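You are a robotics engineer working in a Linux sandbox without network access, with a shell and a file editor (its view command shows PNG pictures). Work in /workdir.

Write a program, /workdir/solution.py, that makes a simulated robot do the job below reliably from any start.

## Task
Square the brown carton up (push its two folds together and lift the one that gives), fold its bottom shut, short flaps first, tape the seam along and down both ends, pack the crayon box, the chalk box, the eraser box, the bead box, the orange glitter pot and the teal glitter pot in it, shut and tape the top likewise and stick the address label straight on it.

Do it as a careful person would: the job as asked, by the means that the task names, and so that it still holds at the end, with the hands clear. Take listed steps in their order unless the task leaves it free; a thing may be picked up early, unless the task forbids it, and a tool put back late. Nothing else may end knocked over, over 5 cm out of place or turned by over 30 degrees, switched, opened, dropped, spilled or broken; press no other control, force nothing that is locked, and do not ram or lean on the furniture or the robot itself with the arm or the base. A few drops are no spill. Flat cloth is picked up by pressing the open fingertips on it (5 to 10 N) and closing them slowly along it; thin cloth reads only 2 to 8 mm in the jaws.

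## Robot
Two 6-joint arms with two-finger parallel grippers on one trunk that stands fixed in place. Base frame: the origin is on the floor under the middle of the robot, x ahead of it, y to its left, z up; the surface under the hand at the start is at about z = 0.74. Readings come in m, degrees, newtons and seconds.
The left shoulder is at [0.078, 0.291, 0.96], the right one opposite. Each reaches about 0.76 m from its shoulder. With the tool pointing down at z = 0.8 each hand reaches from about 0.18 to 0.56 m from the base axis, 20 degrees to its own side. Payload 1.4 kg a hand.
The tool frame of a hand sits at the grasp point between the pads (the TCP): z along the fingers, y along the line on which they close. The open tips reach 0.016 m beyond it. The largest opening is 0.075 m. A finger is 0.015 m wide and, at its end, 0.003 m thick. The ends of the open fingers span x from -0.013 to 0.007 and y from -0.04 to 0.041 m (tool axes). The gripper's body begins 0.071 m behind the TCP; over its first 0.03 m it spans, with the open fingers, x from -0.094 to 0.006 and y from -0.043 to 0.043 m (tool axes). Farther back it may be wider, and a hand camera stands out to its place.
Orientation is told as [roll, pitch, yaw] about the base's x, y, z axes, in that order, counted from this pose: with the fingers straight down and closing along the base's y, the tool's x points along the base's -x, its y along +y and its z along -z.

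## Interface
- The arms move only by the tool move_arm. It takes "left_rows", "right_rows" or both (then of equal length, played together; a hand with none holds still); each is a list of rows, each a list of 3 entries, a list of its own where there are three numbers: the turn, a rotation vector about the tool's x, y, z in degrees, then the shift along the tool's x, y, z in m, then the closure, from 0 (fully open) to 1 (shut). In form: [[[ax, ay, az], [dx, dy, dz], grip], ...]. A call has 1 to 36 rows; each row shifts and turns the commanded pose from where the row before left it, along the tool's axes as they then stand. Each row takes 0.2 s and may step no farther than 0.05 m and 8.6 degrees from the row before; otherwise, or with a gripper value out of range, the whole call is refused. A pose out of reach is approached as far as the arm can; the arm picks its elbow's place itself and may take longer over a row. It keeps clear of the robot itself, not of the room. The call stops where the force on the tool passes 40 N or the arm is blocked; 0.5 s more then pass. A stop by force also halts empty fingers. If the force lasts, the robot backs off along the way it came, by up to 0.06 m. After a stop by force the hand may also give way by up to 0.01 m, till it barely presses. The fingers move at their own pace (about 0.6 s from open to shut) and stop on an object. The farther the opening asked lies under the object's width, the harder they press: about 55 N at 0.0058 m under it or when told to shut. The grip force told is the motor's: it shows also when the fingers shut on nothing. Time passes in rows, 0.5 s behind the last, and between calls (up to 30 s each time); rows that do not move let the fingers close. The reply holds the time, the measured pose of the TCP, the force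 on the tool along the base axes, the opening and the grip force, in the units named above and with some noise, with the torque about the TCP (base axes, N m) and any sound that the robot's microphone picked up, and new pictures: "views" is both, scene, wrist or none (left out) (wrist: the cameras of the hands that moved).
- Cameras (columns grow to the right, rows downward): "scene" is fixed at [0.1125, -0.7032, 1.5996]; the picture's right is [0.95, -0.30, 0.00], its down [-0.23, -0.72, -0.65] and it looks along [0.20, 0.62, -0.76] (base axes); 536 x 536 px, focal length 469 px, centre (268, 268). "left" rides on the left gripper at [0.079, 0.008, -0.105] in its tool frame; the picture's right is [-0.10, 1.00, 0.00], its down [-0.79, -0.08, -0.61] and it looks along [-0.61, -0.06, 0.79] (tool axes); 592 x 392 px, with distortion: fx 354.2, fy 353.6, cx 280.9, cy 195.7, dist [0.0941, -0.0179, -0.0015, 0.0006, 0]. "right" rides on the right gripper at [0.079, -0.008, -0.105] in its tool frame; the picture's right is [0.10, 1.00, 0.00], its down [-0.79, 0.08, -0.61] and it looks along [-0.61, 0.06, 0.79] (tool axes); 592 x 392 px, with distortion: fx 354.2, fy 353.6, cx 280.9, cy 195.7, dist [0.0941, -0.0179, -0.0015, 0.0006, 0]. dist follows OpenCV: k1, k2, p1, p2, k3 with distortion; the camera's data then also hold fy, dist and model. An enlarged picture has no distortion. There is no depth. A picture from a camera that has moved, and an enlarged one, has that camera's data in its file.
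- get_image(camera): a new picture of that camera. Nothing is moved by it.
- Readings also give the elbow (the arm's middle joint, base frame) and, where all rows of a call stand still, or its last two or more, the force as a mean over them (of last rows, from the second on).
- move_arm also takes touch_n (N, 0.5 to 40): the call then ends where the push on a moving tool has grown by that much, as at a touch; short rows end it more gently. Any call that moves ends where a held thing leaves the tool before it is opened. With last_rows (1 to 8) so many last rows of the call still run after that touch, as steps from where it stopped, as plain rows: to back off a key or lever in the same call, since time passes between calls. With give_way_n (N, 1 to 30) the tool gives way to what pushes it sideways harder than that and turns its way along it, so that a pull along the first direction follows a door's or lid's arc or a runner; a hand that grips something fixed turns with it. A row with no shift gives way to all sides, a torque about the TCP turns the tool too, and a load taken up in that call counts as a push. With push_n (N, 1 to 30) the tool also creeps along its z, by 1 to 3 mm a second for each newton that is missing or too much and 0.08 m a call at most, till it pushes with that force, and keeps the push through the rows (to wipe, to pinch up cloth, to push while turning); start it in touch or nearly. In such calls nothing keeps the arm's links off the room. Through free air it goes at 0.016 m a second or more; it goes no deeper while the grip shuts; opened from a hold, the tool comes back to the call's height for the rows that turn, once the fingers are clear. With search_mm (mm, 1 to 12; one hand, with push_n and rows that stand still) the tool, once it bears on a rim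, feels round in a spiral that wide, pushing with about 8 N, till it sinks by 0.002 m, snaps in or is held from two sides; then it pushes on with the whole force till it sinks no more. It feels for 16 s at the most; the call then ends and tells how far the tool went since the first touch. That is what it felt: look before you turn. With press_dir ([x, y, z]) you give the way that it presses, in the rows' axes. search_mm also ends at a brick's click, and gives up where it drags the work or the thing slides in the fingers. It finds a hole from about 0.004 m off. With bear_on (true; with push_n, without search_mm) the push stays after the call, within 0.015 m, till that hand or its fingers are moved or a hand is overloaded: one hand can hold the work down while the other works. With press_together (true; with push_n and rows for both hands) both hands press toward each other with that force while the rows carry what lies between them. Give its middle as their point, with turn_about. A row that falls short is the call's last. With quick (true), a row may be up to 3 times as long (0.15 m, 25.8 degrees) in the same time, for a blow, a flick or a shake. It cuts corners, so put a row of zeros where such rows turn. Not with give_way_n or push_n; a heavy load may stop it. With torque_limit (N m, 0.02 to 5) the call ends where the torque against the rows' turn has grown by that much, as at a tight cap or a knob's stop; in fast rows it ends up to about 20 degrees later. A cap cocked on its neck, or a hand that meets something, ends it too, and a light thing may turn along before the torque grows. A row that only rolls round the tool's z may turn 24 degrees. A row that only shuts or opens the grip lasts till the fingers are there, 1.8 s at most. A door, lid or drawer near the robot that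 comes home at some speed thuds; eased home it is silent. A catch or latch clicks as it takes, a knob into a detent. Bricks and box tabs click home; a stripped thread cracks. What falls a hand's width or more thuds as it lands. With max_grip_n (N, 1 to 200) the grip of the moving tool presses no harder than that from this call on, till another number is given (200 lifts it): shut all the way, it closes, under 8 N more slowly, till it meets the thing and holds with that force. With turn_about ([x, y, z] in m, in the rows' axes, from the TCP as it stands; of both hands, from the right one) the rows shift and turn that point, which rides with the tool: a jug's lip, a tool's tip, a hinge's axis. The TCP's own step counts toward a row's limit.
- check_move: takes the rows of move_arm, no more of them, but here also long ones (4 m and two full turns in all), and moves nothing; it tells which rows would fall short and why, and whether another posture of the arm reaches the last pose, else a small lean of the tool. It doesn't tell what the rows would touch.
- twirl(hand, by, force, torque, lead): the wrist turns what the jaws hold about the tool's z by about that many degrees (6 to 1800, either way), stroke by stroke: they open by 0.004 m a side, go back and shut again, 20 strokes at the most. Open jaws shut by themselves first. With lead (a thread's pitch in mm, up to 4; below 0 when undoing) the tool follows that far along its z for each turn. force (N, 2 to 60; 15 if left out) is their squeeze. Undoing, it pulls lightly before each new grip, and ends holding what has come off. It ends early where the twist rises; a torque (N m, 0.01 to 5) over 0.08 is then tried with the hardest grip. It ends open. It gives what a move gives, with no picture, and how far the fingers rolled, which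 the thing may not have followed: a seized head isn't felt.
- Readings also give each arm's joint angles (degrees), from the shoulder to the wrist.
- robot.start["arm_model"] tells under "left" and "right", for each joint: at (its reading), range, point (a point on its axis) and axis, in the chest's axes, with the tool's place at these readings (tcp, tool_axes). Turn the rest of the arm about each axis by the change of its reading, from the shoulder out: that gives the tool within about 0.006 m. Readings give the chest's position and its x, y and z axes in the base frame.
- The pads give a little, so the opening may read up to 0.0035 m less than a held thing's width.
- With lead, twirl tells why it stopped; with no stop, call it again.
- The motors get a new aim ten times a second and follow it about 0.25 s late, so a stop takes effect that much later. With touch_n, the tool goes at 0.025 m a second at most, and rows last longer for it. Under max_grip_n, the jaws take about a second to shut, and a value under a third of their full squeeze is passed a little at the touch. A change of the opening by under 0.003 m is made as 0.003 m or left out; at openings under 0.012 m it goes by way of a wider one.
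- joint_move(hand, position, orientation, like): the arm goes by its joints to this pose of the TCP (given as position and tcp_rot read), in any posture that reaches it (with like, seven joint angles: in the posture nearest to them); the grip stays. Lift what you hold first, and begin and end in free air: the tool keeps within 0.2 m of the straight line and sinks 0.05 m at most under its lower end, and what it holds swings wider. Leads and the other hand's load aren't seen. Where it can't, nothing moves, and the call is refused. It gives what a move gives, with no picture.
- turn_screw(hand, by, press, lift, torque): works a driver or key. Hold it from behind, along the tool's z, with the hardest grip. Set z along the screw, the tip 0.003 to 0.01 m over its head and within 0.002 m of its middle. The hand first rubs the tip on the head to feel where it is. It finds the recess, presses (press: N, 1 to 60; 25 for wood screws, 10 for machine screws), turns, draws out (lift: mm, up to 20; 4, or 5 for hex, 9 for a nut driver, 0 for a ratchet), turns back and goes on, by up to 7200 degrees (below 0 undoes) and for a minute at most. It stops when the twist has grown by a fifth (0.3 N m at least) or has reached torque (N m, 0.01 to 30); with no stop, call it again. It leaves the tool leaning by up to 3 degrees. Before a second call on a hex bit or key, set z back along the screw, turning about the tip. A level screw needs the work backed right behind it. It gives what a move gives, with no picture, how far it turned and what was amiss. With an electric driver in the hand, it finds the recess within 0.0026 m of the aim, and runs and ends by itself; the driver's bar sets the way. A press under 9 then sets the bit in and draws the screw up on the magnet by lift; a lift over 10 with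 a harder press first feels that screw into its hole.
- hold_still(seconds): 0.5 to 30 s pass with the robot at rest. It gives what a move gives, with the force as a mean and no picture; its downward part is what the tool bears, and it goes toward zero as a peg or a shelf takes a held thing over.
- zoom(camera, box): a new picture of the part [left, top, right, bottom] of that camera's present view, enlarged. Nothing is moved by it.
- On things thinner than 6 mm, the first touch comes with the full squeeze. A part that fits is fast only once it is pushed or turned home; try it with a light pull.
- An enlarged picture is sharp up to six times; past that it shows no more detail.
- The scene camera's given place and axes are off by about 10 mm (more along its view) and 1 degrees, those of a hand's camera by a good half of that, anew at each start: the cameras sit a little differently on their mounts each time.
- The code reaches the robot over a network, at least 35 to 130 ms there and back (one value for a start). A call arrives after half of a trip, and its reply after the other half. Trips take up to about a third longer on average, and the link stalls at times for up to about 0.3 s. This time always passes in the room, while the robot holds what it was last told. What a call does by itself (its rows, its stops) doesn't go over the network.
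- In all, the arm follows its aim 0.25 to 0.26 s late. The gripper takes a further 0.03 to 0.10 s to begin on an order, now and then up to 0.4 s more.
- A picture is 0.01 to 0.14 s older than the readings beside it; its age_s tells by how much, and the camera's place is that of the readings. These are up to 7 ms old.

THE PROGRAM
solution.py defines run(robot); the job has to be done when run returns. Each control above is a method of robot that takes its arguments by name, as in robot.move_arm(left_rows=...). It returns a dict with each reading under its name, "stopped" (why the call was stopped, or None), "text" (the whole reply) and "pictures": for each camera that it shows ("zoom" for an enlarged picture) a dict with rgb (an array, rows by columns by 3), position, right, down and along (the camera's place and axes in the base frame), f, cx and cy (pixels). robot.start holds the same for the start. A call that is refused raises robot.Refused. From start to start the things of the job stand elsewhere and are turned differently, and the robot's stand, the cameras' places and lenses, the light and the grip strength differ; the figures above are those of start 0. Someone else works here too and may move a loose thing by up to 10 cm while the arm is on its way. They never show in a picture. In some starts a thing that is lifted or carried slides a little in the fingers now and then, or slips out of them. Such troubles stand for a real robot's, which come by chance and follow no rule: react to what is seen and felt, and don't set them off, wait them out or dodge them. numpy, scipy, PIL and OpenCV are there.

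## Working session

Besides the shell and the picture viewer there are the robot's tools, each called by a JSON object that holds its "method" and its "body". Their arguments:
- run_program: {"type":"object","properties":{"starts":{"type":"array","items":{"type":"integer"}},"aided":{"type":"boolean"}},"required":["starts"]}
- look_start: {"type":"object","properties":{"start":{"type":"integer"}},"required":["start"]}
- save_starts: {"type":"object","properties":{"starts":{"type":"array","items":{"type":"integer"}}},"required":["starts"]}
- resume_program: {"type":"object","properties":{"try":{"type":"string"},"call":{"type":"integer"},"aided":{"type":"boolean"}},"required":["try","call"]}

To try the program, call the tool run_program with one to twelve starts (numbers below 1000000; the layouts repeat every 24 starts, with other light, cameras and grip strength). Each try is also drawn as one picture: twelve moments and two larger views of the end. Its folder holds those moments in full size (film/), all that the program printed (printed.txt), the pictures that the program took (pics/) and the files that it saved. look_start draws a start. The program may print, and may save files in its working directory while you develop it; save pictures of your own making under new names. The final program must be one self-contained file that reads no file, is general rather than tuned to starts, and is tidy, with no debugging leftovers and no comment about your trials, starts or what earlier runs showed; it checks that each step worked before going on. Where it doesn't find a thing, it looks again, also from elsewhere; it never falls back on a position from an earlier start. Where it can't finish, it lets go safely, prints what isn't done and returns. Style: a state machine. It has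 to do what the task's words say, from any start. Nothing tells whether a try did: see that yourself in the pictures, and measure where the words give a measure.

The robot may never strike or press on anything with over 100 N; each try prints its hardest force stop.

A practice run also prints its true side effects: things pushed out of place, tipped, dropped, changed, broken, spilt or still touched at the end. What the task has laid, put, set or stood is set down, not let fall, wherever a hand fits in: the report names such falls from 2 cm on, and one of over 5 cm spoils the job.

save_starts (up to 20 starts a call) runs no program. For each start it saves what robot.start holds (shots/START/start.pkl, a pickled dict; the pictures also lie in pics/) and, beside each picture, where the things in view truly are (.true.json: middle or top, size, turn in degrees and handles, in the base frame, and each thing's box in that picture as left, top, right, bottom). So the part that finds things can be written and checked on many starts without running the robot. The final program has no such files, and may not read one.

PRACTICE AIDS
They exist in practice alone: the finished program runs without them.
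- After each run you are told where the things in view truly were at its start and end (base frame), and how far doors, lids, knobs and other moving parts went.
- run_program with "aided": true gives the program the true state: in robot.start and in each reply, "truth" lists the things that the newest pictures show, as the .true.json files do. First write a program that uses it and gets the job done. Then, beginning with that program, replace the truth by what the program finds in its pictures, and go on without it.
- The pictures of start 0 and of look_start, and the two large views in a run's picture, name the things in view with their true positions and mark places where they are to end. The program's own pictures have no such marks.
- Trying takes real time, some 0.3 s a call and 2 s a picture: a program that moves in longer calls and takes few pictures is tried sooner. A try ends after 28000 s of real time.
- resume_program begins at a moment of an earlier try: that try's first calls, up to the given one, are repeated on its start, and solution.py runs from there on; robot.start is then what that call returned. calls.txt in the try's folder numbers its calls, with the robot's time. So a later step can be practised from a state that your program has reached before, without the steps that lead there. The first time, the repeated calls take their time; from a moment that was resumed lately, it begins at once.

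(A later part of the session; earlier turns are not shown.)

View /workdir/tmp/m.png

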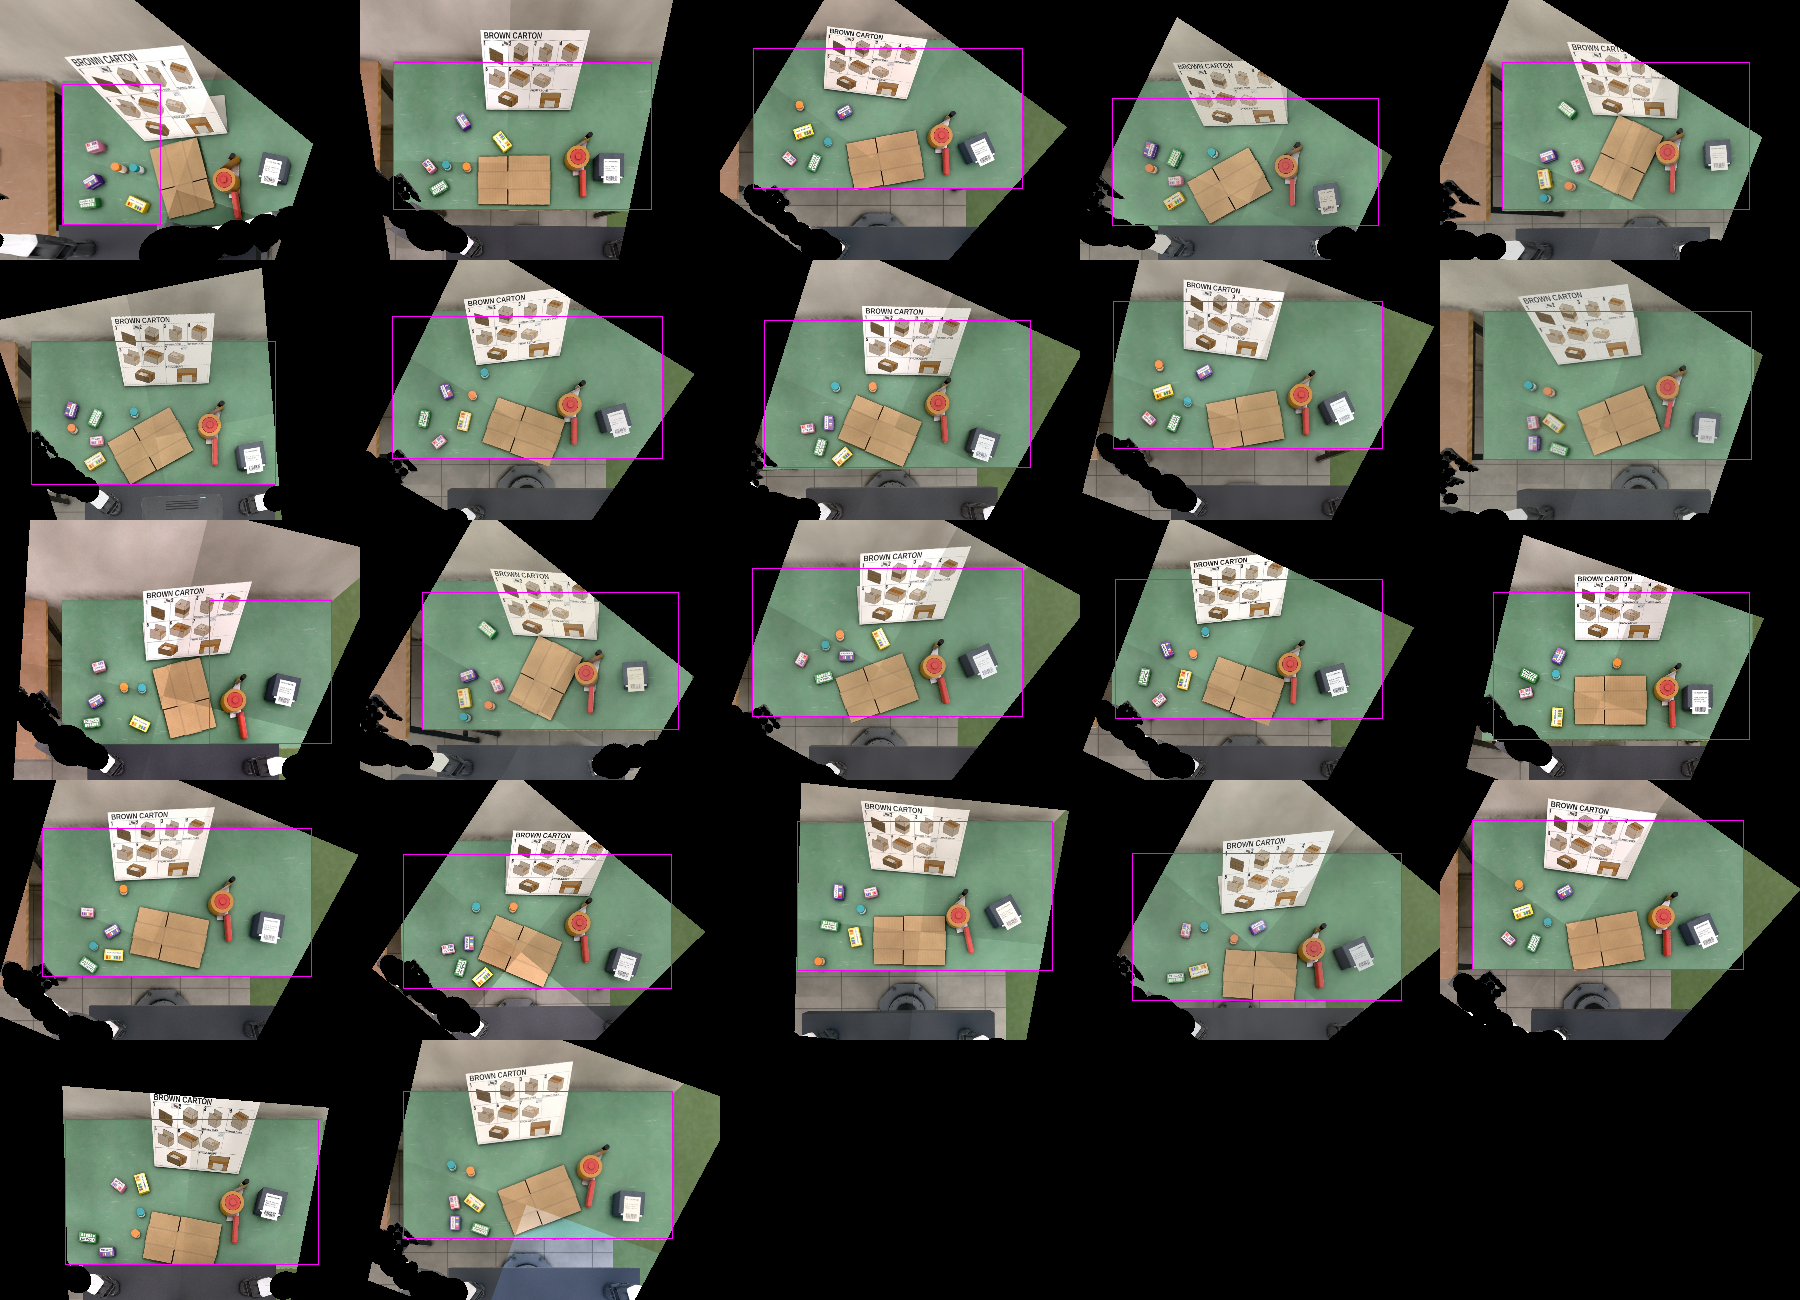

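```bash
cd /workdir && python3 - <<'E'
exec(open('dev/ed.py').read())
sub('g7_see','''    green = pieces == 1 + np.bincount(pieces.ravel())[1:].argmax()
''','''    sizes = np.bincount(pieces.ravel())
    green = (pieces > 0) & (sizes[pieces] > sizes[1:].max() / 5)
''')
between('c_cam','def colour_gains','def grid','''def colour_gains(rgb, before=None):
    """The gains that give the table its usual green. Those from before stay where too little of it shows."""
    table = coloured(rgb, (98, 178), (.13, .4), (70, 999))
    if table.mean() < .08:
        return before
    gains = TABLE_GREEN / np.median(rgb[table], 0)
    return gains if before is None or table.mean() > .35 or np.ptp(np.log(gains / before)) < .12 else before


''')
sub('d_body','''        self.gains = {name: np.ones(3) for name in HANDS + ("scene",)}
''','''        self.gains = {name: colour_gains(Camera(picture).rgb) for name, picture in robot.start["pictures"].items()}
''')
sub('d_body','''        gains = colour_gains(camera.rgb)
        if gains is not None:
            self.gains[name] = gains
        camera.rgb = camera.rgb * self.gains[name].astype(np.float32)
''','''        self.gains[name] = colour_gains(camera.rgb, self.gains[name])
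        if self.gains[name] is not None:
            camera.rgb = camera.rgb * self.gains[name].astype(np.float32)
''')
E
cat src/*.py > tmp/lib.py; cd dev; python3 t.py | grep "start0/\|start48"; cat > t2.py <<'E'
from off import *
import os
for n in sorted(int(x) for x in os.listdir('/workdir/shots')):
    s=pickle.load(open('/workdir/shots/%d/start.pkl'%n,'rb')); out=''
    for k,p in s['pictures'].items():
        rgb=Camera(p).rgb; g=colour_gains(rgb); out+=' %s %.2f %s'%(k,coloured(rgb,(98,178),(.13,.4),(70,999)).mean(), None if g is None else g.round(2))
    print(n,out)
E
python3 t2.py | head -30; cd ..; cat src/g2_flaps.py
```

```text
123_start0/d [ 0.175 -0.617] [0.885 0.585] (1072, 1072, 3)
134_start48/ [ 0.175 -0.76 ] [0.895 0.585] (1072, 1072, 3)
0  scene 0.24 [0.97 1.01 1.03] right 0.31 [1.13 1.14 1.11] left 0.41 [1.06 1.04 1.02]
1  scene 0.31 [1.08 1.03 1.02] right 0.33 [1.24 1.15 1.1 ] left 0.57 [1.11 1.08 1.06]
2  scene 0.34 [1.07 1.01 0.92] right 0.36 [0.98 0.94 0.86] left 0.40 [1.   0.97 0.91]
3  scene 0.38 [1.14 1.11 1.15] right 0.29 [1.13 1.08 1.09] left 0.42 [1.1  1.06 1.07]
4  scene 0.30 [1.1  1.1  1.12] right 0.28 [0.92 0.94 0.93] left 0.47 [0.99 0.94 0.91]
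5  scene 0.38 [1.13 1.03 0.95] right 0.34 [1.12 1.04 0.98] left 0.50 [1.04 0.98 0.89]
6  scene 0.39 [1.07 1.06 1.06] right 0.30 [0.97 1.05 1.08] left 0.49 [0.91 0.9  0.87]
7  scene 0.26 [0.93 0.93 0.9 ] right 0.34 [0.89 0.9  0.88] left 0.49 [0.89 0.89 0.87]
8  scene 0.30 [0.94 0.92 0.83] right 0.34 [0.74 0.72 0.69] left 0.26 [0.69 0.66 0.63]
9  scene 0.32 [1.16 1.13 1.08] right 0.39 [1.28 1.27 1.21] left 0.44 [1.12 1.07 1.03]
10  scene 0.37 [1.06 0.99 0.96] right 0.39 [0.94 0.95 0.92] left 0.53 [1.02 1.01 0.97]
11  scene 0.41 [0.92 0.91 0.9 ] right 0.30 [0.8  0.82 0.8 ] left 0.39 [0.95 0.94 0.92]
12  scene 0.29 [1.24 1.18 1.23] right 0.31 [1.1  1.06 1.09] left 0.27 [1.07 1.09 1.14]
13  scene 0.34 [1.22 1.13 1.05] right 0.27 [1.15 1.09 1.02] left 0.47 [1.29 1.2  1.11]
14  scene 0.28 [1.06 1.08 1.1 ] right 0.28 [1.02 0.99 0.98] left 0.22 [0.96 0.97 0.96]
15  scene 0.25 [1.05 1.01 0.99] right 0.35 [0.99 0.96 0.95] left 0.28 [0.95 0.9  0.87]
16  scene 0.29 [0.9  0.88 0.85] right 0.31 [0.74 0.75 0.75] left 0.59 [0.78 0.77 0.78]
17  scene 0.39 [1.22 1.09 1.03] right 0.20 [1.06 1.06 1.03] left 0.18 [1.02 0.93 0.86]
18  scene 0.28 [1.21 1.15 1.18] right 0.39 [0.79 0.8  0.82] left 0.40 [0.99 0.96 0.97]
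19  scene 0.36 [1.   1.01 1.05] right 0.36 [1.06 1.05 1.06] left 0.57 [1.04 1.09 1.14]
20  scene 0.37 [0.95 0.94 1.  ] right 0.26 [0.82 0.84 0.88] left 0.36 [0.96 0.96 0.97]
21  scene 0.30 [1.1  1.06 1.09] right 0.34 [0.73 0.75 0.79] left 0.46 [0.98 0.94 0.92]
22  scene 0.16 [0.97 0.97 0.96] right 0.58 [0.82 0.8  0.78] left 0.48 [0.92 0.93 0.92]
23  scene 0.35 [1.19 1.12 1.09] right 0.35 [1.12 1.05 0.98] left 0.52 [1.08 1.01 0.97]


# ---------------------------------------------------------------- folding flaps
#
# The empty carton is so light that a push from the side tips or drags it. So a flap is either pinched
# and turned, or pressed from above with the slanted edge of the shut fingers (the claw).

Key = namedtuple("Key", "angle lean width radius centred", defaults=(False,))
TOE, BALL, ARCH, HEEL = vec((-.0105, 0, .016), (-.025, 0, -.012), (-.064, 0, -.043), (-.091, 0, -.052))
SPAN = .07, -62, 1
STANCES = [(y / 1000, skew, swing) for y in range(-20, 21, 5) for skew in range(0, 25, 3) for swing in range(-15, 11, 5)]


def astride(carton, side, hold, key):
    """The tool pose whose outer fingertip lies on a flap at the key's angle, or whose jaws are centred on it.

    A hold is the place along the hinge, the hand's skew along the hinge and which way round it is."""
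    along, skew, flip = hold
    R = carton.flap_frame(side, 1, key.lean).R
    point = carton.flap_frame(side, 1, key.angle) @ vec(-SKIN, along, key.radius)
    return tip_at(point + R[:, 0] * (SKIN if key.centred else max(key.width / 2, SKIN)),
                  R @ axes(vec(0, sin(skew), -cos(skew)), y=flip * X))


def holds(low, high):
    return [(along / 100, skew, flip) for along in range(low, high + 1) for skew in range(-64, 65, 4) for flip in (1, -1)]


def clear_of(angle, width=.045):
    return Key(angle, angle, width, .09, True)


def pinch_keys(start, *angles, radius=.045):
    return [clear_of(start), Key(start, start, .045, radius, True)] + [Key(a, a, 0, radius) for a in angles]


def best_hold(body, hand, side, keys, cartons, options, partners=(None,)):
    """The hold with the most room for all keys, and its poses. The last carton and partner go on to the end."""
    cartons, partners = (list(given) + [given[-1]] * len(keys) for given in (cartons, partners))
    rooms = np.transpose([body.ease(hand, stack([astride(carton, side, hold, key) for hold in options]),
                                    [TABLE_TOP] + carton.flaps_up(side), width=key.width, partner=partner)
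                          for key, carton, partner in zip(keys, cartons, partners)])
    best = np.argmin(crowding(rooms) + [.2 * abs(skew) + 200 * abs(along) for along, skew, _ in options])
    log("  hold", hand, "NFRL"[side], options[best], ints(rooms[best]))
    return options[best], [astride(carton, side, options[best], key) for key, carton in zip(keys, cartons)]


def claw(carton, side, stance, angle, radius, part, tilt):
    """The tool pose that lays a part of the claw on a short flap, the toe toward the near end."""
    y, skew, swing = stance
    point = carton.flap_frame(side, 1, angle) @ vec(-SKIN, 0, radius) + y * carton.pose.R[:, 1]
    skew = skew + 170 * max(point[2] - carton.hinge(side).p[2], 0) + .25 * (40 - tilt)
    R = carton.pose.R @ rot(Z, swing) @ rot(X, skew) @ pointing(180, tilt, 180)
    return Pose(point - R @ part, R)


def far_keys(start, *ends):
    return ([(start, FLAP + .02, ARCH, 40)] + [(a, FLAP, ARCH, 40) for a in np.linspace(start, max(68, start + 6), 4)]
            + [(angle, radius, HEEL, 40) for angle, radius in ends])


def near_keys(start):
    return ([(start, FLAP + .02, BALL, 30)] + [(a, FLAP, BALL, 30) for a in np.linspace(start, max(45, start + 6), 4)]
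            + [(max(62, start + 12), .05, TOE, 30), (74, .052, TOE, 27), (83, .052, TOE, 24)])


def best_stance(body, carton, side, keys, obstacles, liking=lambda stance: 0):
    ways = [[claw(carton, side, stance, *key) for key in keys] for stance in STANCES]
    rooms = body.ease("right", stack([pose for way in ways for pose in way]), obstacles, width=0).reshape(len(ways), -1)
    best = np.argmin(crowding(rooms) + [liking(o) + .5 * o[1] + .3 * abs(o[2]) for o in STANCES])
    log("  stance", "NF"[side], STANCES[best], ints(rooms[best]))
    return STANCES[best], ways[best]


def press_flap(body, carton, side, keys, way):
    """Lead the claw from above a short flap down onto it, mostly downward so that the table holds the carton."""
    def force(angle, radius, part, _):
        lean = np.interp(angle, (60, 92), (13, 5)) if part is TOE else np.clip(90 - angle, 0, 15)
        size = (.003 * angle + .06) / radius if part is TOE else min(3 / sin(max(angle, 0) + lean), 7)
        return size * (sin(lean) * carton.hinge(side).R[:, 0] - cos(lean) * Z)

    body.right.presses_at = (BALL + 2 * TOE) / 3 if side == NEAR else ARCH
    body.approach("right", way[0], 1, 0)
    body.move(right=way[1], speed=.06)
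    body.bear("right", [(pose, force(*key)) for pose, key in zip(way[2:], keys[2:])], vec(.15, .15, 1))


def lean_far_flap(body, carton, shapes=()):
    """Pinch the far flap and lean it in.

    With shapes, the left hand pinches the left flap, and both hands first lead the tube through these."""
    count, cartons = len(shapes), [carton, carton, *shapes]
    keys = pinch_keys(carton.upper[FAR], *[0] * count, 25, 55) + [Key(28, 28, .045, .045, True), clear_of(28)]
    _, right = best_hold(body, "right", FAR, keys, cartons, holds(-4, 4))
    body.approach("right", right[0], closure(.045), 0)
    body.move(right=[right[1], 1, 1, 1, 1], speed=.08)
    if shapes:
        partners = body.right.angles(stack([right[1], *right[1:]]))
        keys = pinch_keys(carton.upper[LEFT], *[0] * (count + 3), radius=.057) + [clear_of(0)]
        _, left = best_hold(body, "left", LEFT, keys, cartons, holds(-9, -5), partners)
        body.approach("left", left[0], closure(.045), 0)
        body.move(left=[left[1], 1, 1, 1, 1], speed=.08); dbg("both")
        body.move(left[2:2 + count], right[2:2 + count], speed=.06, spin=20); dbg("squared")
    body.move(right=[(right[-4], -1.5 * Z), right[-3], (right[-2], FREE)] + [closure(.045)] * 3 + [right[-1]], speed=.08, spin=30)
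    if shapes:
        body.move(left=[closure(.045)] * 3 + [left[-1]], speed=.08)


def truing_shapes(carton, goal):
    """The tube on its way to the goal: sheared beyond square, the more the more it has sprung back, and then square."""
    beyond = np.clip(90 + 2.2 * (90 - carton.corner), 60, 126)
    opening = [goal._replace(pose=carton.pose.toward(goal.pose, part), corner=carton.corner + part * (90 - carton.corner))
               for part in (1 / 3, 2 / 3)]
    return opening + [goal._replace(pose=goal.pose.turned(rot(Z, .7 * (90 - corner)), goal.pose.p), corner=corner)
                      for corner in (90, (90 + beyond) / 2, beyond, (90 + beyond) / 2, 90)]


def crease_far_flap(body, carton):
    """Bend the far flap so far in that it stays between the long ones and keeps the tube square."""
    keys = far_keys(carton.upper[FAR], (90, .05), (108, .05))
    stance, way = best_stance(body, carton, FAR, keys, carton.flaps_up(FAR))
    press_flap(body, carton, FAR, keys, way)
    body.move(right=[(claw(carton, FAR, stance, 75, .05, HEEL, 40), FREE), way[2], way[0]], speed=.1)


def spanning(carton, start):
    """Poses and forces of open jaws that press the right flap down from this angle and end on both long flaps."""
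    keys = (start - 10, .06, 0), (start + 8, .06, 2), (start / 2 + 45, .058, 4), (78, .054, 4), (90, .05, 4)
    return [(astride(carton, RIGHT, SPAN, Key(angle, 0, .07, radius)), force * carton.flap_frame(RIGHT, 1, angle).R[:, 0])
            for angle, radius, force in keys]


def hold_shut(body, eyes, carton):
    """Press the right flap down and hold both long flaps with the left hand's open jaws."""
    for _ in range(3):
        body.approach("left", spanning(carton, 30)[0][0].shifted(.025 * Z), closure(.07), 0)
        carton = eyes.glance(carton, "left", bend=(0, 0, 10, 0))
        if carton.upper[RIGHT] < 15:
            break
        way = spanning(carton, np.clip(carton.upper[RIGHT], 20, 45))
        body.move(left=[*way, -14 * Z], speed=.06); dbg("both")
        if norm(body.left.lag) < .02 and body.left.lag[2] < .012:
            body.things["carton"] = carton._replace(upper=SHUT)
            return body.things["carton"]
        body.move(left=[(pose, FREE) for pose, _ in way[::-2]] + [way[0][0].shifted(.025 * Z)], speed=.1)
    raise Trouble("the last flap does not go down")


class Folding:
    """The plan for shutting the upper flaps, and its steps."""

    def __init__(self, body, eyes, carton):
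        self.body, self.eyes, self.carton = body, eyes, carton
        shorts_down, one_down = self.shut(NEAR, FAR), self.shut(NEAR, FAR, LEFT)
        longs = [carton.flap(LEFT), carton.flap(RIGHT)]
        self.foot_keys = far_keys(min(carton.upper[FAR], 56), (90, .046), (96, .045), (97, .052))
        stance, self.foot = best_stance(body, carton, FAR, self.foot_keys, longs, lambda o: 4000 * o[0] - 2 * o[2])
        self.lift = [claw(carton, FAR, stance, *key, 40)
                     for key in ((80, .05, HEEL), (45, FLAP, ARCH), (25, FLAP + .035, ARCH))]
        self.toe_keys = near_keys(min(carton.upper[NEAR], 50))
        _, self.toe = best_stance(body, carton, NEAR, self.toe_keys, longs, lambda o: 4000 * o[0])
        q = body.right.angles(stack([self.toe[-1], self.foot[-1], self.lift[-1]]))

        start, pinned = min(carton.upper[LEFT], 52), 75 if carton.lower == OPEN else 69
        keys = pinch_keys(start, *np.maximum((15, 33, 52, pinned), start)) + [clear_of(pinned, .02)]
        hold, self.turn = best_hold(body, "left", LEFT, keys, [shorts_down], holds(-9, -7), q[[0, 1, 1, 1, 2]])
        self.fork = [astride(carton, LEFT, (along,) + hold[1:], Key(0, 0, .035, radius, True))
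                     for along, radius in ((-.078, .05), (-.07, .012), (-.068, -.006))]

        start = min(carton.upper[RIGHT], 45)
        keys = pinch_keys(start, *np.maximum((20, 45, 68), start)) + [Key(38, 38, .03, .045, True), clear_of(38)]
        _, self.lean = best_hold(body, "left", RIGHT, keys, [one_down], [(.08, skew, 1) for skew in (-64, -60, -56)])
        span = [pose for pose, _ in spanning(carton, 30)]
        partners = body.left.angles(stack([*self.turn[5:], *self.lean[::2], span[0].shifted(.025 * Z), span[0], span[-1]]))
        pin = [carton.on_flap(LEFT, angle, radius, .06) for angle, radius in ((pinned, .048), (90, .044))]
        R = body.attitude("right", [pin[0] + .03 * Z, *pin], [carton.flap(RIGHT, 1, angle) for angle in (0, 20, 45)],
                          [[carton.flap(LEFT, 1, angle)] for angle in (pinned - 9, pinned - 5, 90)], partners, upright=600)
        self.pin, self.pinned = [tip_at(point, R) for point in pin], pinned

    def shut(self, *sides):
        return self.carton.folded(sides, 90)

    def follow(self, guess, **doubt):
        """See where the carton has slid to, and take the plan along."""
        pose = self.eyes.glance(guess, "left", **doubt).pose
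        shift, self.carton = pose @ self.carton.pose.inverse(), self.carton._replace(pose=pose)
        for poses in (self.foot, self.lift, self.turn, self.fork, self.lean, self.pin):
            poses[:] = [shift @ pose for pose in poses]

    def short_flaps(self):
        """The right claw folds the near flap, a left finger takes it over, and the claw then stands on both."""
        body = self.body
        press_flap(body, self.carton, NEAR, self.toe_keys, self.toe); dbg("near")
        body.things["carton"] = self.shut(NEAR)
        body.approach("left", self.turn[0], closure(.035), 0)
        self.follow(self.shut(NEAR), bend=(10, 0, 0, 4))
        body.move([self.fork[0], (self.fork[1], -1 * Z), (self.fork[2], -5 * Z)], speed=.06); dbg("fork")
        body.move(right=[(self.toe[-2].shifted(.012 * Z), FREE), self.toe[3]], speed=.1); dbg("off")
        press_flap(body, self.carton, FAR, self.foot_keys[:-1], self.foot[:-1]); dbg("toe")
        body.right.presses_at = (TOE + HEEL) / 2
        body.move((self.turn[1], FREE), (self.foot[-1], -5 * Z), speed=.08); dbg("foot")
        if body.right.lag[2] > .014:
            raise Trouble("the short flaps do not go down")
        self.follow(self.shut(NEAR, FAR), bend=(0, 0, 0, 4))

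    def left_flap(self):
        """The left hand turns the left flap over the short ones, and a right fingertip pins it."""
        body, footed = self.body, self.body.right.force.any()
        if not footed:
            body.approach("left", self.turn[0], closure(.035), 0)
        body.move(left=[self.turn[1], 1, 1, 1, 1, self.turn[2], (self.turn[3], -4 * Z)], speed=.05, spin=25)
        if not body.left.pinching:
            raise Trouble("the left flap is not between the jaws")
        if footed:
            body.move(right=[(pose, FREE) for pose in self.lift], speed=.08, spin=25)
        body.bear("left", [(pose, -6 * Z) for pose in self.turn[4:6]], vec(.5, .5, 1)); dbg("68")
        if norm(body.left.lag) > .018 or not body.left.pinching:
            raise Trouble("the left flap does not turn")
        self.follow(self.shut(NEAR, FAR).folded([LEFT], self.pinned), bend=(0, 0, 0, 4))
        body.right.presses_at = TIP
        body.approach("right", self.pin[0].shifted(.03 * Z), 1, 0); arms("above")
        body.move(right=(self.pin[0], -6 * Z), speed=.06); dbg("on")
        body.move(left=[(closure(.02), FREE)] * 2 + [self.turn[6], drawn_back(self.turn[6], .02)], speed=.08); dbg("out")
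        body.move(right=(self.pin[1], -6 * Z), speed=.04); arms("flat")
        body.move(right=-13 * Z); dbg("pinned")
        body.things["carton"] = self.shut(NEAR, FAR, LEFT)
        if abs(body.right.lag[2]) > .012:
            raise Trouble("the left flap does not go down")

    def right_flap(self):
        """The left hand leans the right flap in, presses it down and holds both long flaps with its open jaws."""
        body, lean = self.body, self.lean
        body.approach("left", lean[0].shifted(.015 * Z), closure(.045), 0)
        self.follow(self.shut(NEAR, FAR, LEFT), bend=(0, 0, 5, 0))
        if norm(body.right.tip - self.pin[1] @ TIP) > .028:
            raise Trouble("the left flap has slipped from under the finger")
        body.move(left=[*lean[:2], 1, 1, 1, 1, *lean[2:6], *[closure(.045)] * 3, lean[6]], speed=.08, spin=30); dbg("leaned")
        body.things["carton"] = self.shut(NEAR, FAR, LEFT).folded([RIGHT], 32)
        carton = hold_shut(body, self.eyes, body.things["carton"])
        body.move(right=[FREE, body.right.aimed.shifted(.04 * Z)], speed=.1)
        return carton
```

```bash
cd /workdir && for n in 48 49 57 67; do echo "--- $n"; grep -n -B9 -A0 "TROUBLE fold" runs/134_start$n/log.txt | grep -v "bear\|heard" | cut -c1-215 | sed 's/^[0-9]*[-:]//' ; done; grep -h "hold left L" runs/134_*/log.txt | awk '{print $4,$5,$6}' | sort | uniq -c
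```

```text
--- 48
#297 toe l (-78,77,49) e(8,-2,8) r3 f(3,0,-8) w35 | r (-74,29,56) e(-8,0,11) r1 f(2,-2,-2) w0 T(467,-61,861) -37  Lb:102 Rb:87 Kw:88 Lw:92 in (468,-63,901) -38.0
#299 foot l (-101,79,96) e(7,-2,5) r1 f(-16,1,7) w35 | r (-77,29,43) e(-3,0,0) r1 f(0,0,-6) w0 T(467,-61,861) -37  Lb:97 Rb:95 Kw:88 Lw:92 in (469,-63,901) -38.0
   #301 carton (469,-58,861) -38 th90 (90,90,0,-1) o0.89 c1.27 s0.99 |  Lb:97 Rb:95 Kw:88 Lw:92 in (469,-63,901) -38.0
  #302 t526 move_arm !! stopped in row 11 (left hand): the held thing left the tool; the commanded pose is now the measured one stopped in row 11 (left hand): the held thing left the tool; the commanded pose is 
#303 t527 trouble l (397,61,906) e(-17,11,-39) r(5,7,-1) f(-4,3,4) w0 F4 L(10,9,-10) | r (424,9,906) e(-2,2,2) r(1,0,0) f(0,0,-7) w0 F3 L(-10,9,-10)
   #304 trouble T(467,-62,861) -37  Lb:96 Rb:95 Kw:89 Lw:91 in (468,-64,901) -37.0
TROUBLE fold the left flap is not between the jaws @fold:2920>left_flap:1659
--- 49
#408 toe l (-65,72,58) e(8,-3,17) r4 f(5,0,-9) w35 | r (-49,9,59) e(1,3,14) r3 f(-1,-1,-5) w0 T(474,-48,861) -35  Kb:90 Fb:90 Lb:90 Rb:90 Kw:92 Lw:88 Rw:88 in (472,-47,901) -35.0
#410 foot l (-96,48,81) e(-1,-5,-6) r2 f(-9,0,5) w35 | r (-48,10,57) e(8,4,13) r4 f(-2,1,-8) w0 T(474,-48,861) -35  Kb:90 Fb:90 Lb:90 Rb:90 Kw:92 Lw:88 Rw:88 in (472,-47,901) -35.0
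   #412 carton (469,-51,861) -35 th90 (90,90,90,27) o0.90 c1.57 s0.75 |  Kb:90 Fb:90 Lb:90 Rb:90 Kw:92 Lw:88 Rw:88 in (472,-47,901) -35.0
#413 t756 trouble l (416,49,919) e(-10,5,-26) r(3,4,-1) f(-3,2,1) w0 F2 L(10,9,-10) | r (440,-12,917) e(9,-1,13) r(1,-4,0) f(-1,2,-7) w0 F13 L(-10,9,-10)
   #414 trouble T(473,-49,861) -35  Kb:90 Fb:90 Lb:90 Rb:90 Kw:92 Lw:88 in (472,-47,901) -35.0
TROUBLE fold the left flap is not between the jaws @fold:2920>left_flap:1659
--- 57
== centre #483 t916 wall 1203
== fold #483 t916 wall 1203
  stance F (-0.02, 12, -15) (18,13,14,14,15,0,-5,-6)
  stance N (-0.02, 6, -15) (24,26,26,26,25,20,17,9)
  hold left L (-0.09, 64, -1) (-15,17,28,28,37,17,24)
  hold left R (0.08, -56, 1) (48,44,44,44,31,46,50)
  attitude right (15,19,17,19,20,19,20,19,20,19,20,19,20,19,20,19,20,19,20,19,20) (31,26,-91)
#486 t932 trouble l (420,33,916) e(-6,5,-19) r(3,2,-1) f(3,-1,-3) w0 F2 L(10,9,-13) | r (452,-159,866) e(3,-1,0) r(0,0,0) f(-1,0,1) w0 F3 L(-10,-9,10)
   #487 trouble T(470,-62,861) -38  Kb:90 Fb:90 Lb:90 Rb:90 Lw:88 Rw:88 in (468,-61,901) -37.0
TROUBLE fold the left flap is not between the jaws @fold:2920>left_flap:1659
--- 67
== centre #444 t803 wall 1050
== fold #444 t803 wall 1050
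  stance F (-0.02, 15, -15) (19,14,14,15,15,-1,-5,-7)
  stance N (-0.02, 6, -15) (22,24,24,24,23,19,17,9)
  hold left L (-0.09, 64, -1) (-15,17,28,28,39,22,23)
  hold left R (0.08, -56, 1) (49,45,45,45,32,48,49)
  attitude right (16,20,16,20,21,20,21,20,21,20,21,20,21,20,21,20,21,20,21,20,21) (31,26,-91)
#449 t820 trouble l (421,25,914) e(-6,4,-22) r(3,2,-1) f(2,0,-3) w0 F3 L(10,14,-10) | r (425,-140,864) e(0,-1,-2) r(0,0,1) f(-1,-1,1) w0 F3 L(-10,-9,10)
   #450 trouble T(475,-65,861) -36  Kb:90 Fb:90 Lb:90 Rb:90 Kw:92 Lw:88 in (472,-63,901) -35.0
TROUBLE fold the left flap is not between the jaws @fold:2920>left_flap:1659
-
== centre #498 t955 wall 1195
== fold #498 t955 wall 1195
  stance F (-0.02, 12, -15) (18,13,13,14,14,0,-5,-6)
  stance N (-0.02, 3, -15) (20,22,22,21,21,16,17,9)
  hold left L (-0.09, 64, -1) (-10,17,28,28,39,20,26)
  hold left R (0.08, -56, 1) (48,46,46,46,33,48,49)
  attitude right (17,20,17,20,21,20,21,20,21,20,21,20,21,20,21,20,21,20,21,20,21) (31,26,-91)
#503 t972 trouble l (426,25,916) e(-4,3,-20) r(3,2,-1) f(1,0,-3) w0 F3 L(10,9,-10) | r (424,-139,864) e(-1,1,-2) r(0,0,0) f(-3,-3,3) w0 F4 L(-10,-9,10)
   #504 trouble T(474,-66,861) -37  Kb:90 Fb:90 Lb:90 Rb:90 Kw:92 Lw:88 in (472,-65,901) -36.0
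TROUBLE fold the left flap is not between the jaws @fold:2920>left_flap:1659
      8 (-0.05, 56, -1)
     12 (-0.09, 64, -1)
```

```bash
cd /workdir && W=200 dev/r.sh 134_start48 264 354 | grep -v bear; dev/m.sh 134_start48 4 .75 0301 0304 031 032 
```

```text
== crease #264 t463 wall 581
   #265 carton (443,-41,861) -42 th83 (2,60,0,0) o0.89 c1.45 s1.00 | 
== centre #265 t463 wall 588
== fold #265 t463 wall 588
  stance F (0.0, 9, -15) (17,17,18,18,18,18,18,20)
  stance N (0.005, 9, 0) (29,28,27,25,23,16,18,17)
  hold left L (-0.09, 64, -1) (34,36,34,30,26,10,17)
  hold left R (0.08, -56, 1) (47,43,43,37,28,39,45)
  attitude right (18,21,17,21,22,21,22,21,16,21,22,21,22,21,22,21,22,21,22,21,22) (38,14,-91)
#276 near r (-79,10,57) e(-11,0,3) r3 f(2,0,-6) w0 T(444,-50,861) -42  Lb:70 Rb:56
   #282 carton (448,-49,861) -41 th90 (74,60,0,-1) o0.86 c1.37 s0.86 |  Lb:70 Rb:56
#284 fork l (-75,78,52) e(8,0,11) r3 f(7,0,-10) w35 | r (-84,6,45) e(1,-3,-9) r3 f(2,-1,0) w0 T(457,-60,861) -42  Lb:94 Rb:56
#286 off l (-75,78,51) e(9,0,11) r3 f(5,0,-9) w35 | r (-130,14,90) e(-4,-1,-6) r1 f(1,0,3) w0 T(457,-60,861) -41  Lb:96 Rb:56
#297 toe l (-78,77,49) e(8,-2,8) r3 f(3,0,-8) w35 | r (-74,29,56) e(-8,0,11) r1 f(2,-2,-2) w0 T(467,-61,861) -37  Lb:102 Rb:87
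#299 foot l (-101,79,96) e(7,-2,5) r1 f(-16,1,7) w35 | r (-77,29,43) e(-3,0,0) r1 f(0,0,-6) w0 T(467,-61,861) -37  Lb:97 Rb:95
   #301 carton (469,-58,861) -38 th90 (90,90,0,-1) o0.89 c1.27 s0.99 |  Lb:97 Rb:95
  #302 t526 move_arm !! stopped in row 11 (left hand): the held thing left the tool; the commanded pose is now the measured one stopped in row 11 (left hand): the held thing left the tool; the command
#303 t527 trouble l (397,61,906) e(-17,11,-39) r(5,7,-1) f(-4,3,4) w0 F4 L(10,9,-10) | r (424,9,906) e(-2,2,2) r(1,0,0) f(0,0,-7) w0 F3 L(-10,9,-10)
   #304 trouble T(467,-62,861) -37  Lb:96 Rb:95
TROUBLE fold the left flap is not between the jaws @fold:2920>left_flap:1659
== review #312 t545 wall 694
   #321 carton (473,-56,861) -36 th86 (58,-12,-2,3) o0.85 c1.28 s2.80 |  Lb:60 Rb:62
   #330 carton (475,-52,861) -34 th84 (56,-14,-6,15) o0.84 c1.30 s2.83 |  Lb:60 Rb:62
#330 t598 trouble l (240,563,934) e(-2,2,0) r(1,0,0) f(-1,0,0) w75 F5 L(10,-9,10) | r (131,-602,935) e(-1,0,1) r(0,0,0) f(-1,0,0) w74 F6 L(10,-9,10)
   #331 trouble  
TROUBLE review the carton is not as expected @review:2933>see_flaps:2927>see_carton:2735
== review #333 t607 wall 760
   #342 carton (472,-58,861) -36 th86 (59,65,0,1) o0.93 c1.32 s2.78 |  Lb:60 Rb:62
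   #351 carton (474,-55,861) -36 th85 (60,-12,-3,13) o0.84 c1.31 s2.83 |  Lb:60 Rb:62
#351 t664 trouble l (239,562,936) e(-3,1,2) r(1,0,0) f(-1,0,0) w75 F4 L(10,-9,10) | r (129,-601,937) e(-2,2,3) r(0,0,0) f(0,0,0) w74 F5 L(10,-9,10)
   #352 trouble  
TROUBLE review the carton is not as expected @review:2933>see_flaps:2927>see_carton:2735
== review #354 t683 wall 843
end #354 t683 wall 843 ['fold the bottom shut and tape it', 'pack the crayon box', 'pack the chalk box', 'pack the eraser box', 'pack the bead box', 'pack the orange glitter pot', 'pack the teal glitt
ls: cannot access 's*031*.jpg': No such file or directory
```

View /workdir/tmp/m.png

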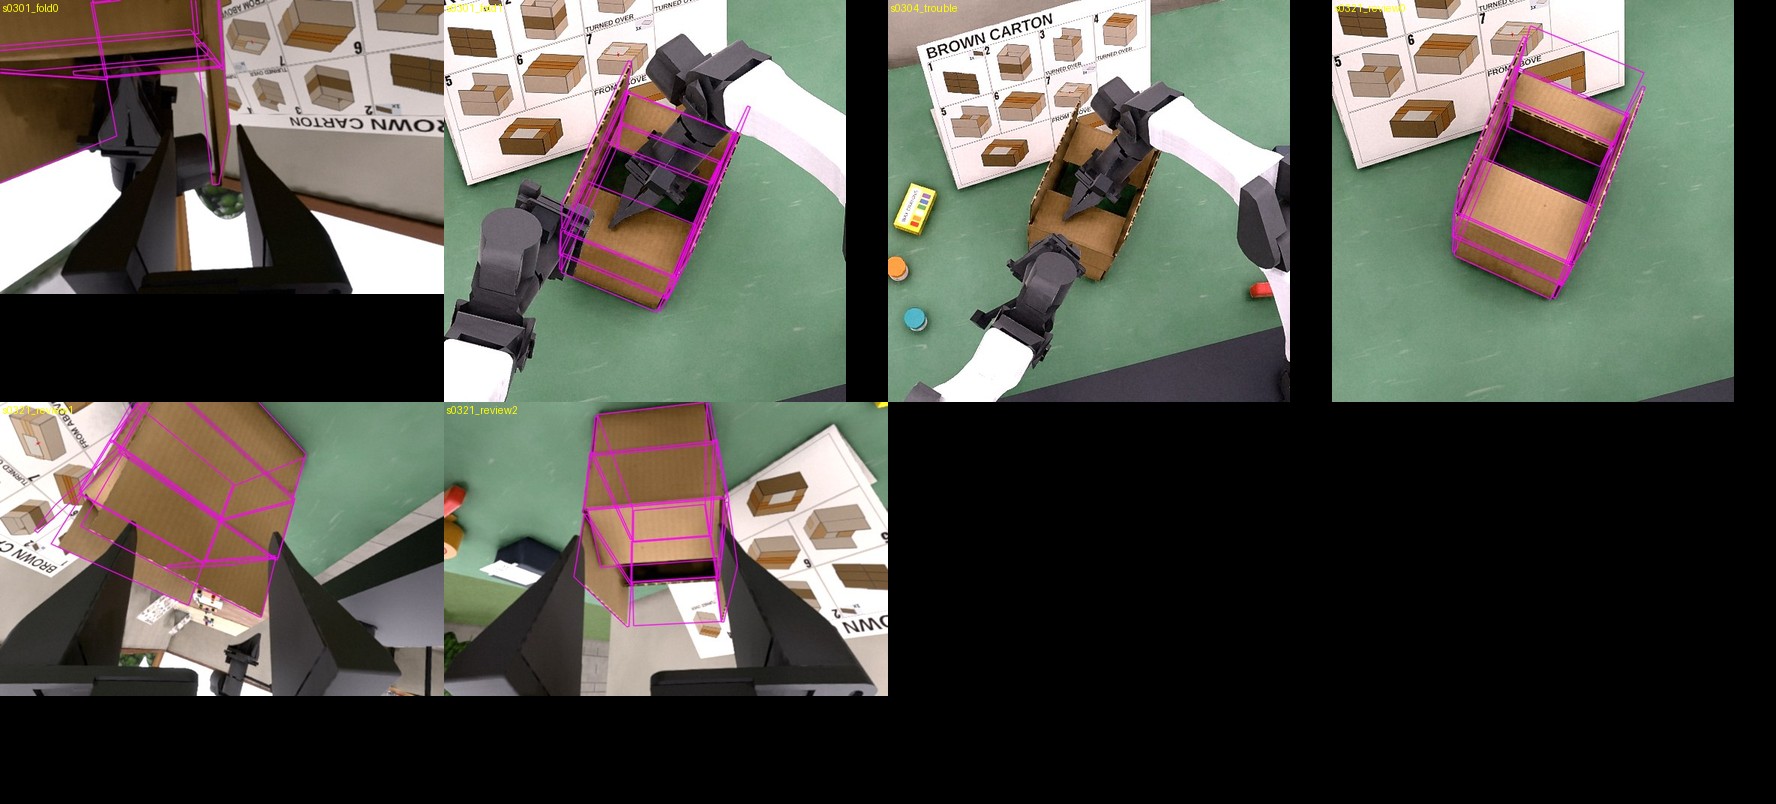

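```bash
cd /workdir && python3 - <<'E'
exec(open('dev/ed.py').read())
sub('g7_see','''def tint(own, otherwise=0.3):
    """Evidence for a thing in each pixel: 1 for its own colour, -1 for the table's."""
    return lambda rgb: np.where(own(rgb), 1, np.where(is_table(rgb), -1, otherwise)).astype(np.float32)
''','''def tint(own, otherwise=0.3, background=is_table):
    """Evidence for a thing in each pixel: 1 for its own colour, -1 for the background's."""
    return lambda rgb: np.where(own(rgb), 1, np.where(background(rgb), -1, otherwise)).astype(np.float32)
''')
sub('g7_see','''BOARD = tint(hued((14, 50), (.24, .9), (25, 999)), -.1)''','''BOARD = tint(hued((14, 50), (.24, .9), (25, 999)), -.1, lambda rgb: is_table(rgb) | is_white(rgb))''')
E
cat src/*.py > tmp/lib.py; cat > dev/ev.py <<'E'
# refit carton dumps: python3 ev.py RUNGLOB STATEGLOB ; prints old and new fit with the truth
from data import *
from off import _unpack
from multiprocessing import Pool
import re,collections
def tr(d):
    T={n[13:]:t for n,t in d['truth'].items() if n.startswith('brown carton') and t['call']>=d['call']-8 and 'now' in t}
    return T
def one(key):
    fs=G[key]; L=[load(f) for f in fs]; cams=[c for c,_ in L]; d=L[0][1]
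    if not d.get('doubt') and 'turn' in key[2]: return None
    g=_unpack(d['guess']); old=_unpack(d['found']); doubt=dict(_unpack(d['doubt']))
    if old is None or old.pose.R[2,2]<.5: return None
    if key[2] in('fold','tape') and len(cams)==2 and 'spread' not in doubt: doubt.update(spread=.011,turn=4)
    f=locate_carton(cams,g,**doubt); F=f.found
    if F is None: return None
    T=tr(d); end='bottom' if g.lower==OPEN else 'top'
    names=[('left','right','front','back'),('right','left','front','back')][0]
    t=[T.get('%s %s flap'%(w,end),{}).get('now',np.nan) for w in names]
    return key,len(cams),ints(1000*(F.pose.p-old.pose.p)[:2]),round(F.pose.yaw-old.pose.yaw),ints(old.upper),ints(F.upper),np.round(t),'o%.2f c%.2f'%f[1:3]
G=collections.defaultdict(list)
for f in sorted(glob.glob('/workdir/runs/%s/d*.pkl'%sys.argv[1])):
    m=re.search(r'runs/(\w+)/d(\d+)_(\w+?)(\d)\.pkl',f)
    if m and re.fullmatch(sys.argv[2],m[3]): G[(m[1],m[2],m[3])].append(f)
if __name__=='__main__':
    with Pool(2) as p:
        for r in p.imap(one,list(G)):
            if r: print(*r[0],*r[1:],flush=True)
E
cd dev; OMP_NUM_THREADS=1 timeout 500 python3 ev.py '134_start*' 'review|check_tape|tape' | cut -c5-
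```

```text
start48 0321 review 3 (-3,-2) 0 (58,-12,-2,3) (66,65,1,1) [60. 62. -1.  0.] o0.91 c1.51
start48 0330 review 3 (-3,-6) -3 (56,-14,-6,15) (59,66,0,2) [60. 62. -1.  0.] o0.90 c1.53
start48 0342 review 3 (-2,1) 0 (59,65,0,1) (62,65,1,1) [60. 62. -1.  0.] o0.91 c1.49
start48 0351 review 3 (-2,-2) -1 (60,-12,-3,13) (61,66,-1,2) [60. 62. -1.  0.] o0.90 c1.53
start49 0315 tape 1 (0,0) 0 (90,90,91,90) (90,90,92,91) [90. nan 90. 90.] o0.93 c1.86
start49 0361 review 3 (0,0) 0 (9,64,90,27) (8,65,90,27) [90. 90. 90. 90.] o0.89 c1.66
start49 0429 review 3 (0,0) 0 (88,87,91,94) (88,87,90,93) [90. 90. 90. 90.] o0.95 c1.77
start49 0430 check_tape 1 (0,0) 0 (90,90,90,90) (90,90,90,90) [90. 90. 90. 90.] o0.95 c1.92
start49 0448 check_tape 3 (0,0) 0 (88,87,92,94) (89,88,92,95) [90. 90. 90. 90.] o0.95 c1.77
start49 0452 tape 2 (0,0) 0 (90,90,90,90) (90,90,91,90) [90. 90. 90. 90.] o0.94 c1.81
start49 0466 tape 1 (1,1) 1 (90,90,90,95) (90,90,90,95) [90. nan 90. 90.] o0.93 c1.86
start49 0521 check_tape 1 (0,0) 0 (90,90,90,90) (90,90,90,90) [90. 90. 90. 90.] o0.95 c1.92
start53 0327 tape 1 (0,0) 0 (90,90,90,91) (90,90,90,90) [90. nan 90. 90.] o0.90 c1.88
start53 0382 check_tape 1 (0,0) 0 (90,90,90,90) (90,90,90,90) [90. 90. 90. 90.] o0.96 c1.94
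start56 0265 tape 1 (0,0) 0 (90,90,96,90) (90,90,95,90) [90. nan 90. 90.] o0.90 c1.87
start56 0318 check_tape 1 (0,0) 0 (90,90,90,90) (90,90,90,90) [90. 90. 90. 90.] o0.96 c1.95
start56 0336 check_tape 3 (0,0) 0 (87,85,90,90) (86,85,91,90) [90. 90. 90. 90.] o0.95 c1.80
start56 0340 tape 2 (0,0) 0 (90,90,90,90) (90,90,90,90) [90. 90. 90. 90.] o0.94 c1.79
start56 0354 tape 1 (0,0) 0 (90,90,93,90) (90,90,93,90) [90. nan 90. 90.] o0.91 c1.89
start56 0409 check_tape 1 (0,0) 0 (90,90,90,90) (90,90,90,90) [90. 90. 90. 90.] o0.96 c1.95
start57 0306 tape 1 (0,0) 0 (90,90,94,90) (90,90,94,90) [90. nan 90. 90.] o0.88 c1.85
start57 0359 check_tape 1 (0,0) 0 (90,90,90,90) (90,90,90,90) [90. 90. 90. 90.] o0.96 c1.95
start57 0377 check_tape 3 (0,0) 0 (85,82,92,90) (85,71,91,91) [90. 90. 90. 90.] o0.95 c1.78
start57 0382 tape 2 (0,0) 0 (90,90,89,90) (90,90,90,90) [90. 90. 90. 90.] o0.93 c1.83
start57 0398 tape 1 (0,0) 0 (90,90,92,90) (90,90,91,90) [90. nan 90. 90.] o0.90 c1.88
start57 0453 check_tape 1 (0,0) 0 (90,90,90,90) (90,90,90,90) [90. 90. 90. 90.] o0.96 c1.94
start57 0471 check_tape 3 (0,0) 0 (85,66,92,90) (85,66,92,90) [90. 90. 90. 90.] o0.94 c1.77
start57 0502 review 3 (0,1) 0 (85,80,92,91) (85,67,90,90) [90. 90. 90. 90.] o0.95 c1.78
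start57 0503 check_tape 1 (0,0) 0 (90,90,90,90) (90,90,90,90) [90. 90. 90. 90.] o0.96 c1.95
start59 0287 tape 1 (0,0) 0 (90,90,91,90) (90,90,92,90) [90. 90. 90. 90.] o0.95 c1.83
start59 0337 check_tape 1 (0,0) 0 (90,90,90,90) (90,90,90,90) [90. 90. 90. 90.] o0.97 c1.88
start65 0284 tape 1 (0,0) 0 (90,90,92,89) (90,90,93,89) [90. nan 90. 90.] o0.93 c1.87
start65 0342 check_tape 1 (0,0) 0 (90,90,90,90) (90,90,90,90) [90. 90. 90. 90.] o0.97 c1.94
start67 0361 tape 1 (-2,0) 0 (90,90,91,94) (90,90,91,92) [90. nan 90. 90.] o0.93 c1.72
start67 0412 check_tape 1 (-4,1) 1 (90,90,90,90) (90,90,90,90) [90. 90. 90. 90.] o0.95 c1.77
start67 0430 check_tape 3 (0,0) 0 (87,-16,90,92) (88,61,90,93) [90. 90. 90. 90.] o0.94 c1.68
start67 0465 review 3 (-1,0) 0 (85,-39,90,91) (85,86,91,93) [90. 90. 90. 90.] o0.94 c1.75
start67 0466 check_tape 1 (-1,0) 0 (90,90,90,90) (90,90,90,90) [90. 90. 90. 90.] o0.96 c1.87
start67 0484 check_tape 3 (-1,1) -1 (86,-40,91,93) (85,87,91,91) [90. 90. 90. 90.] o0.94 c1.75
```

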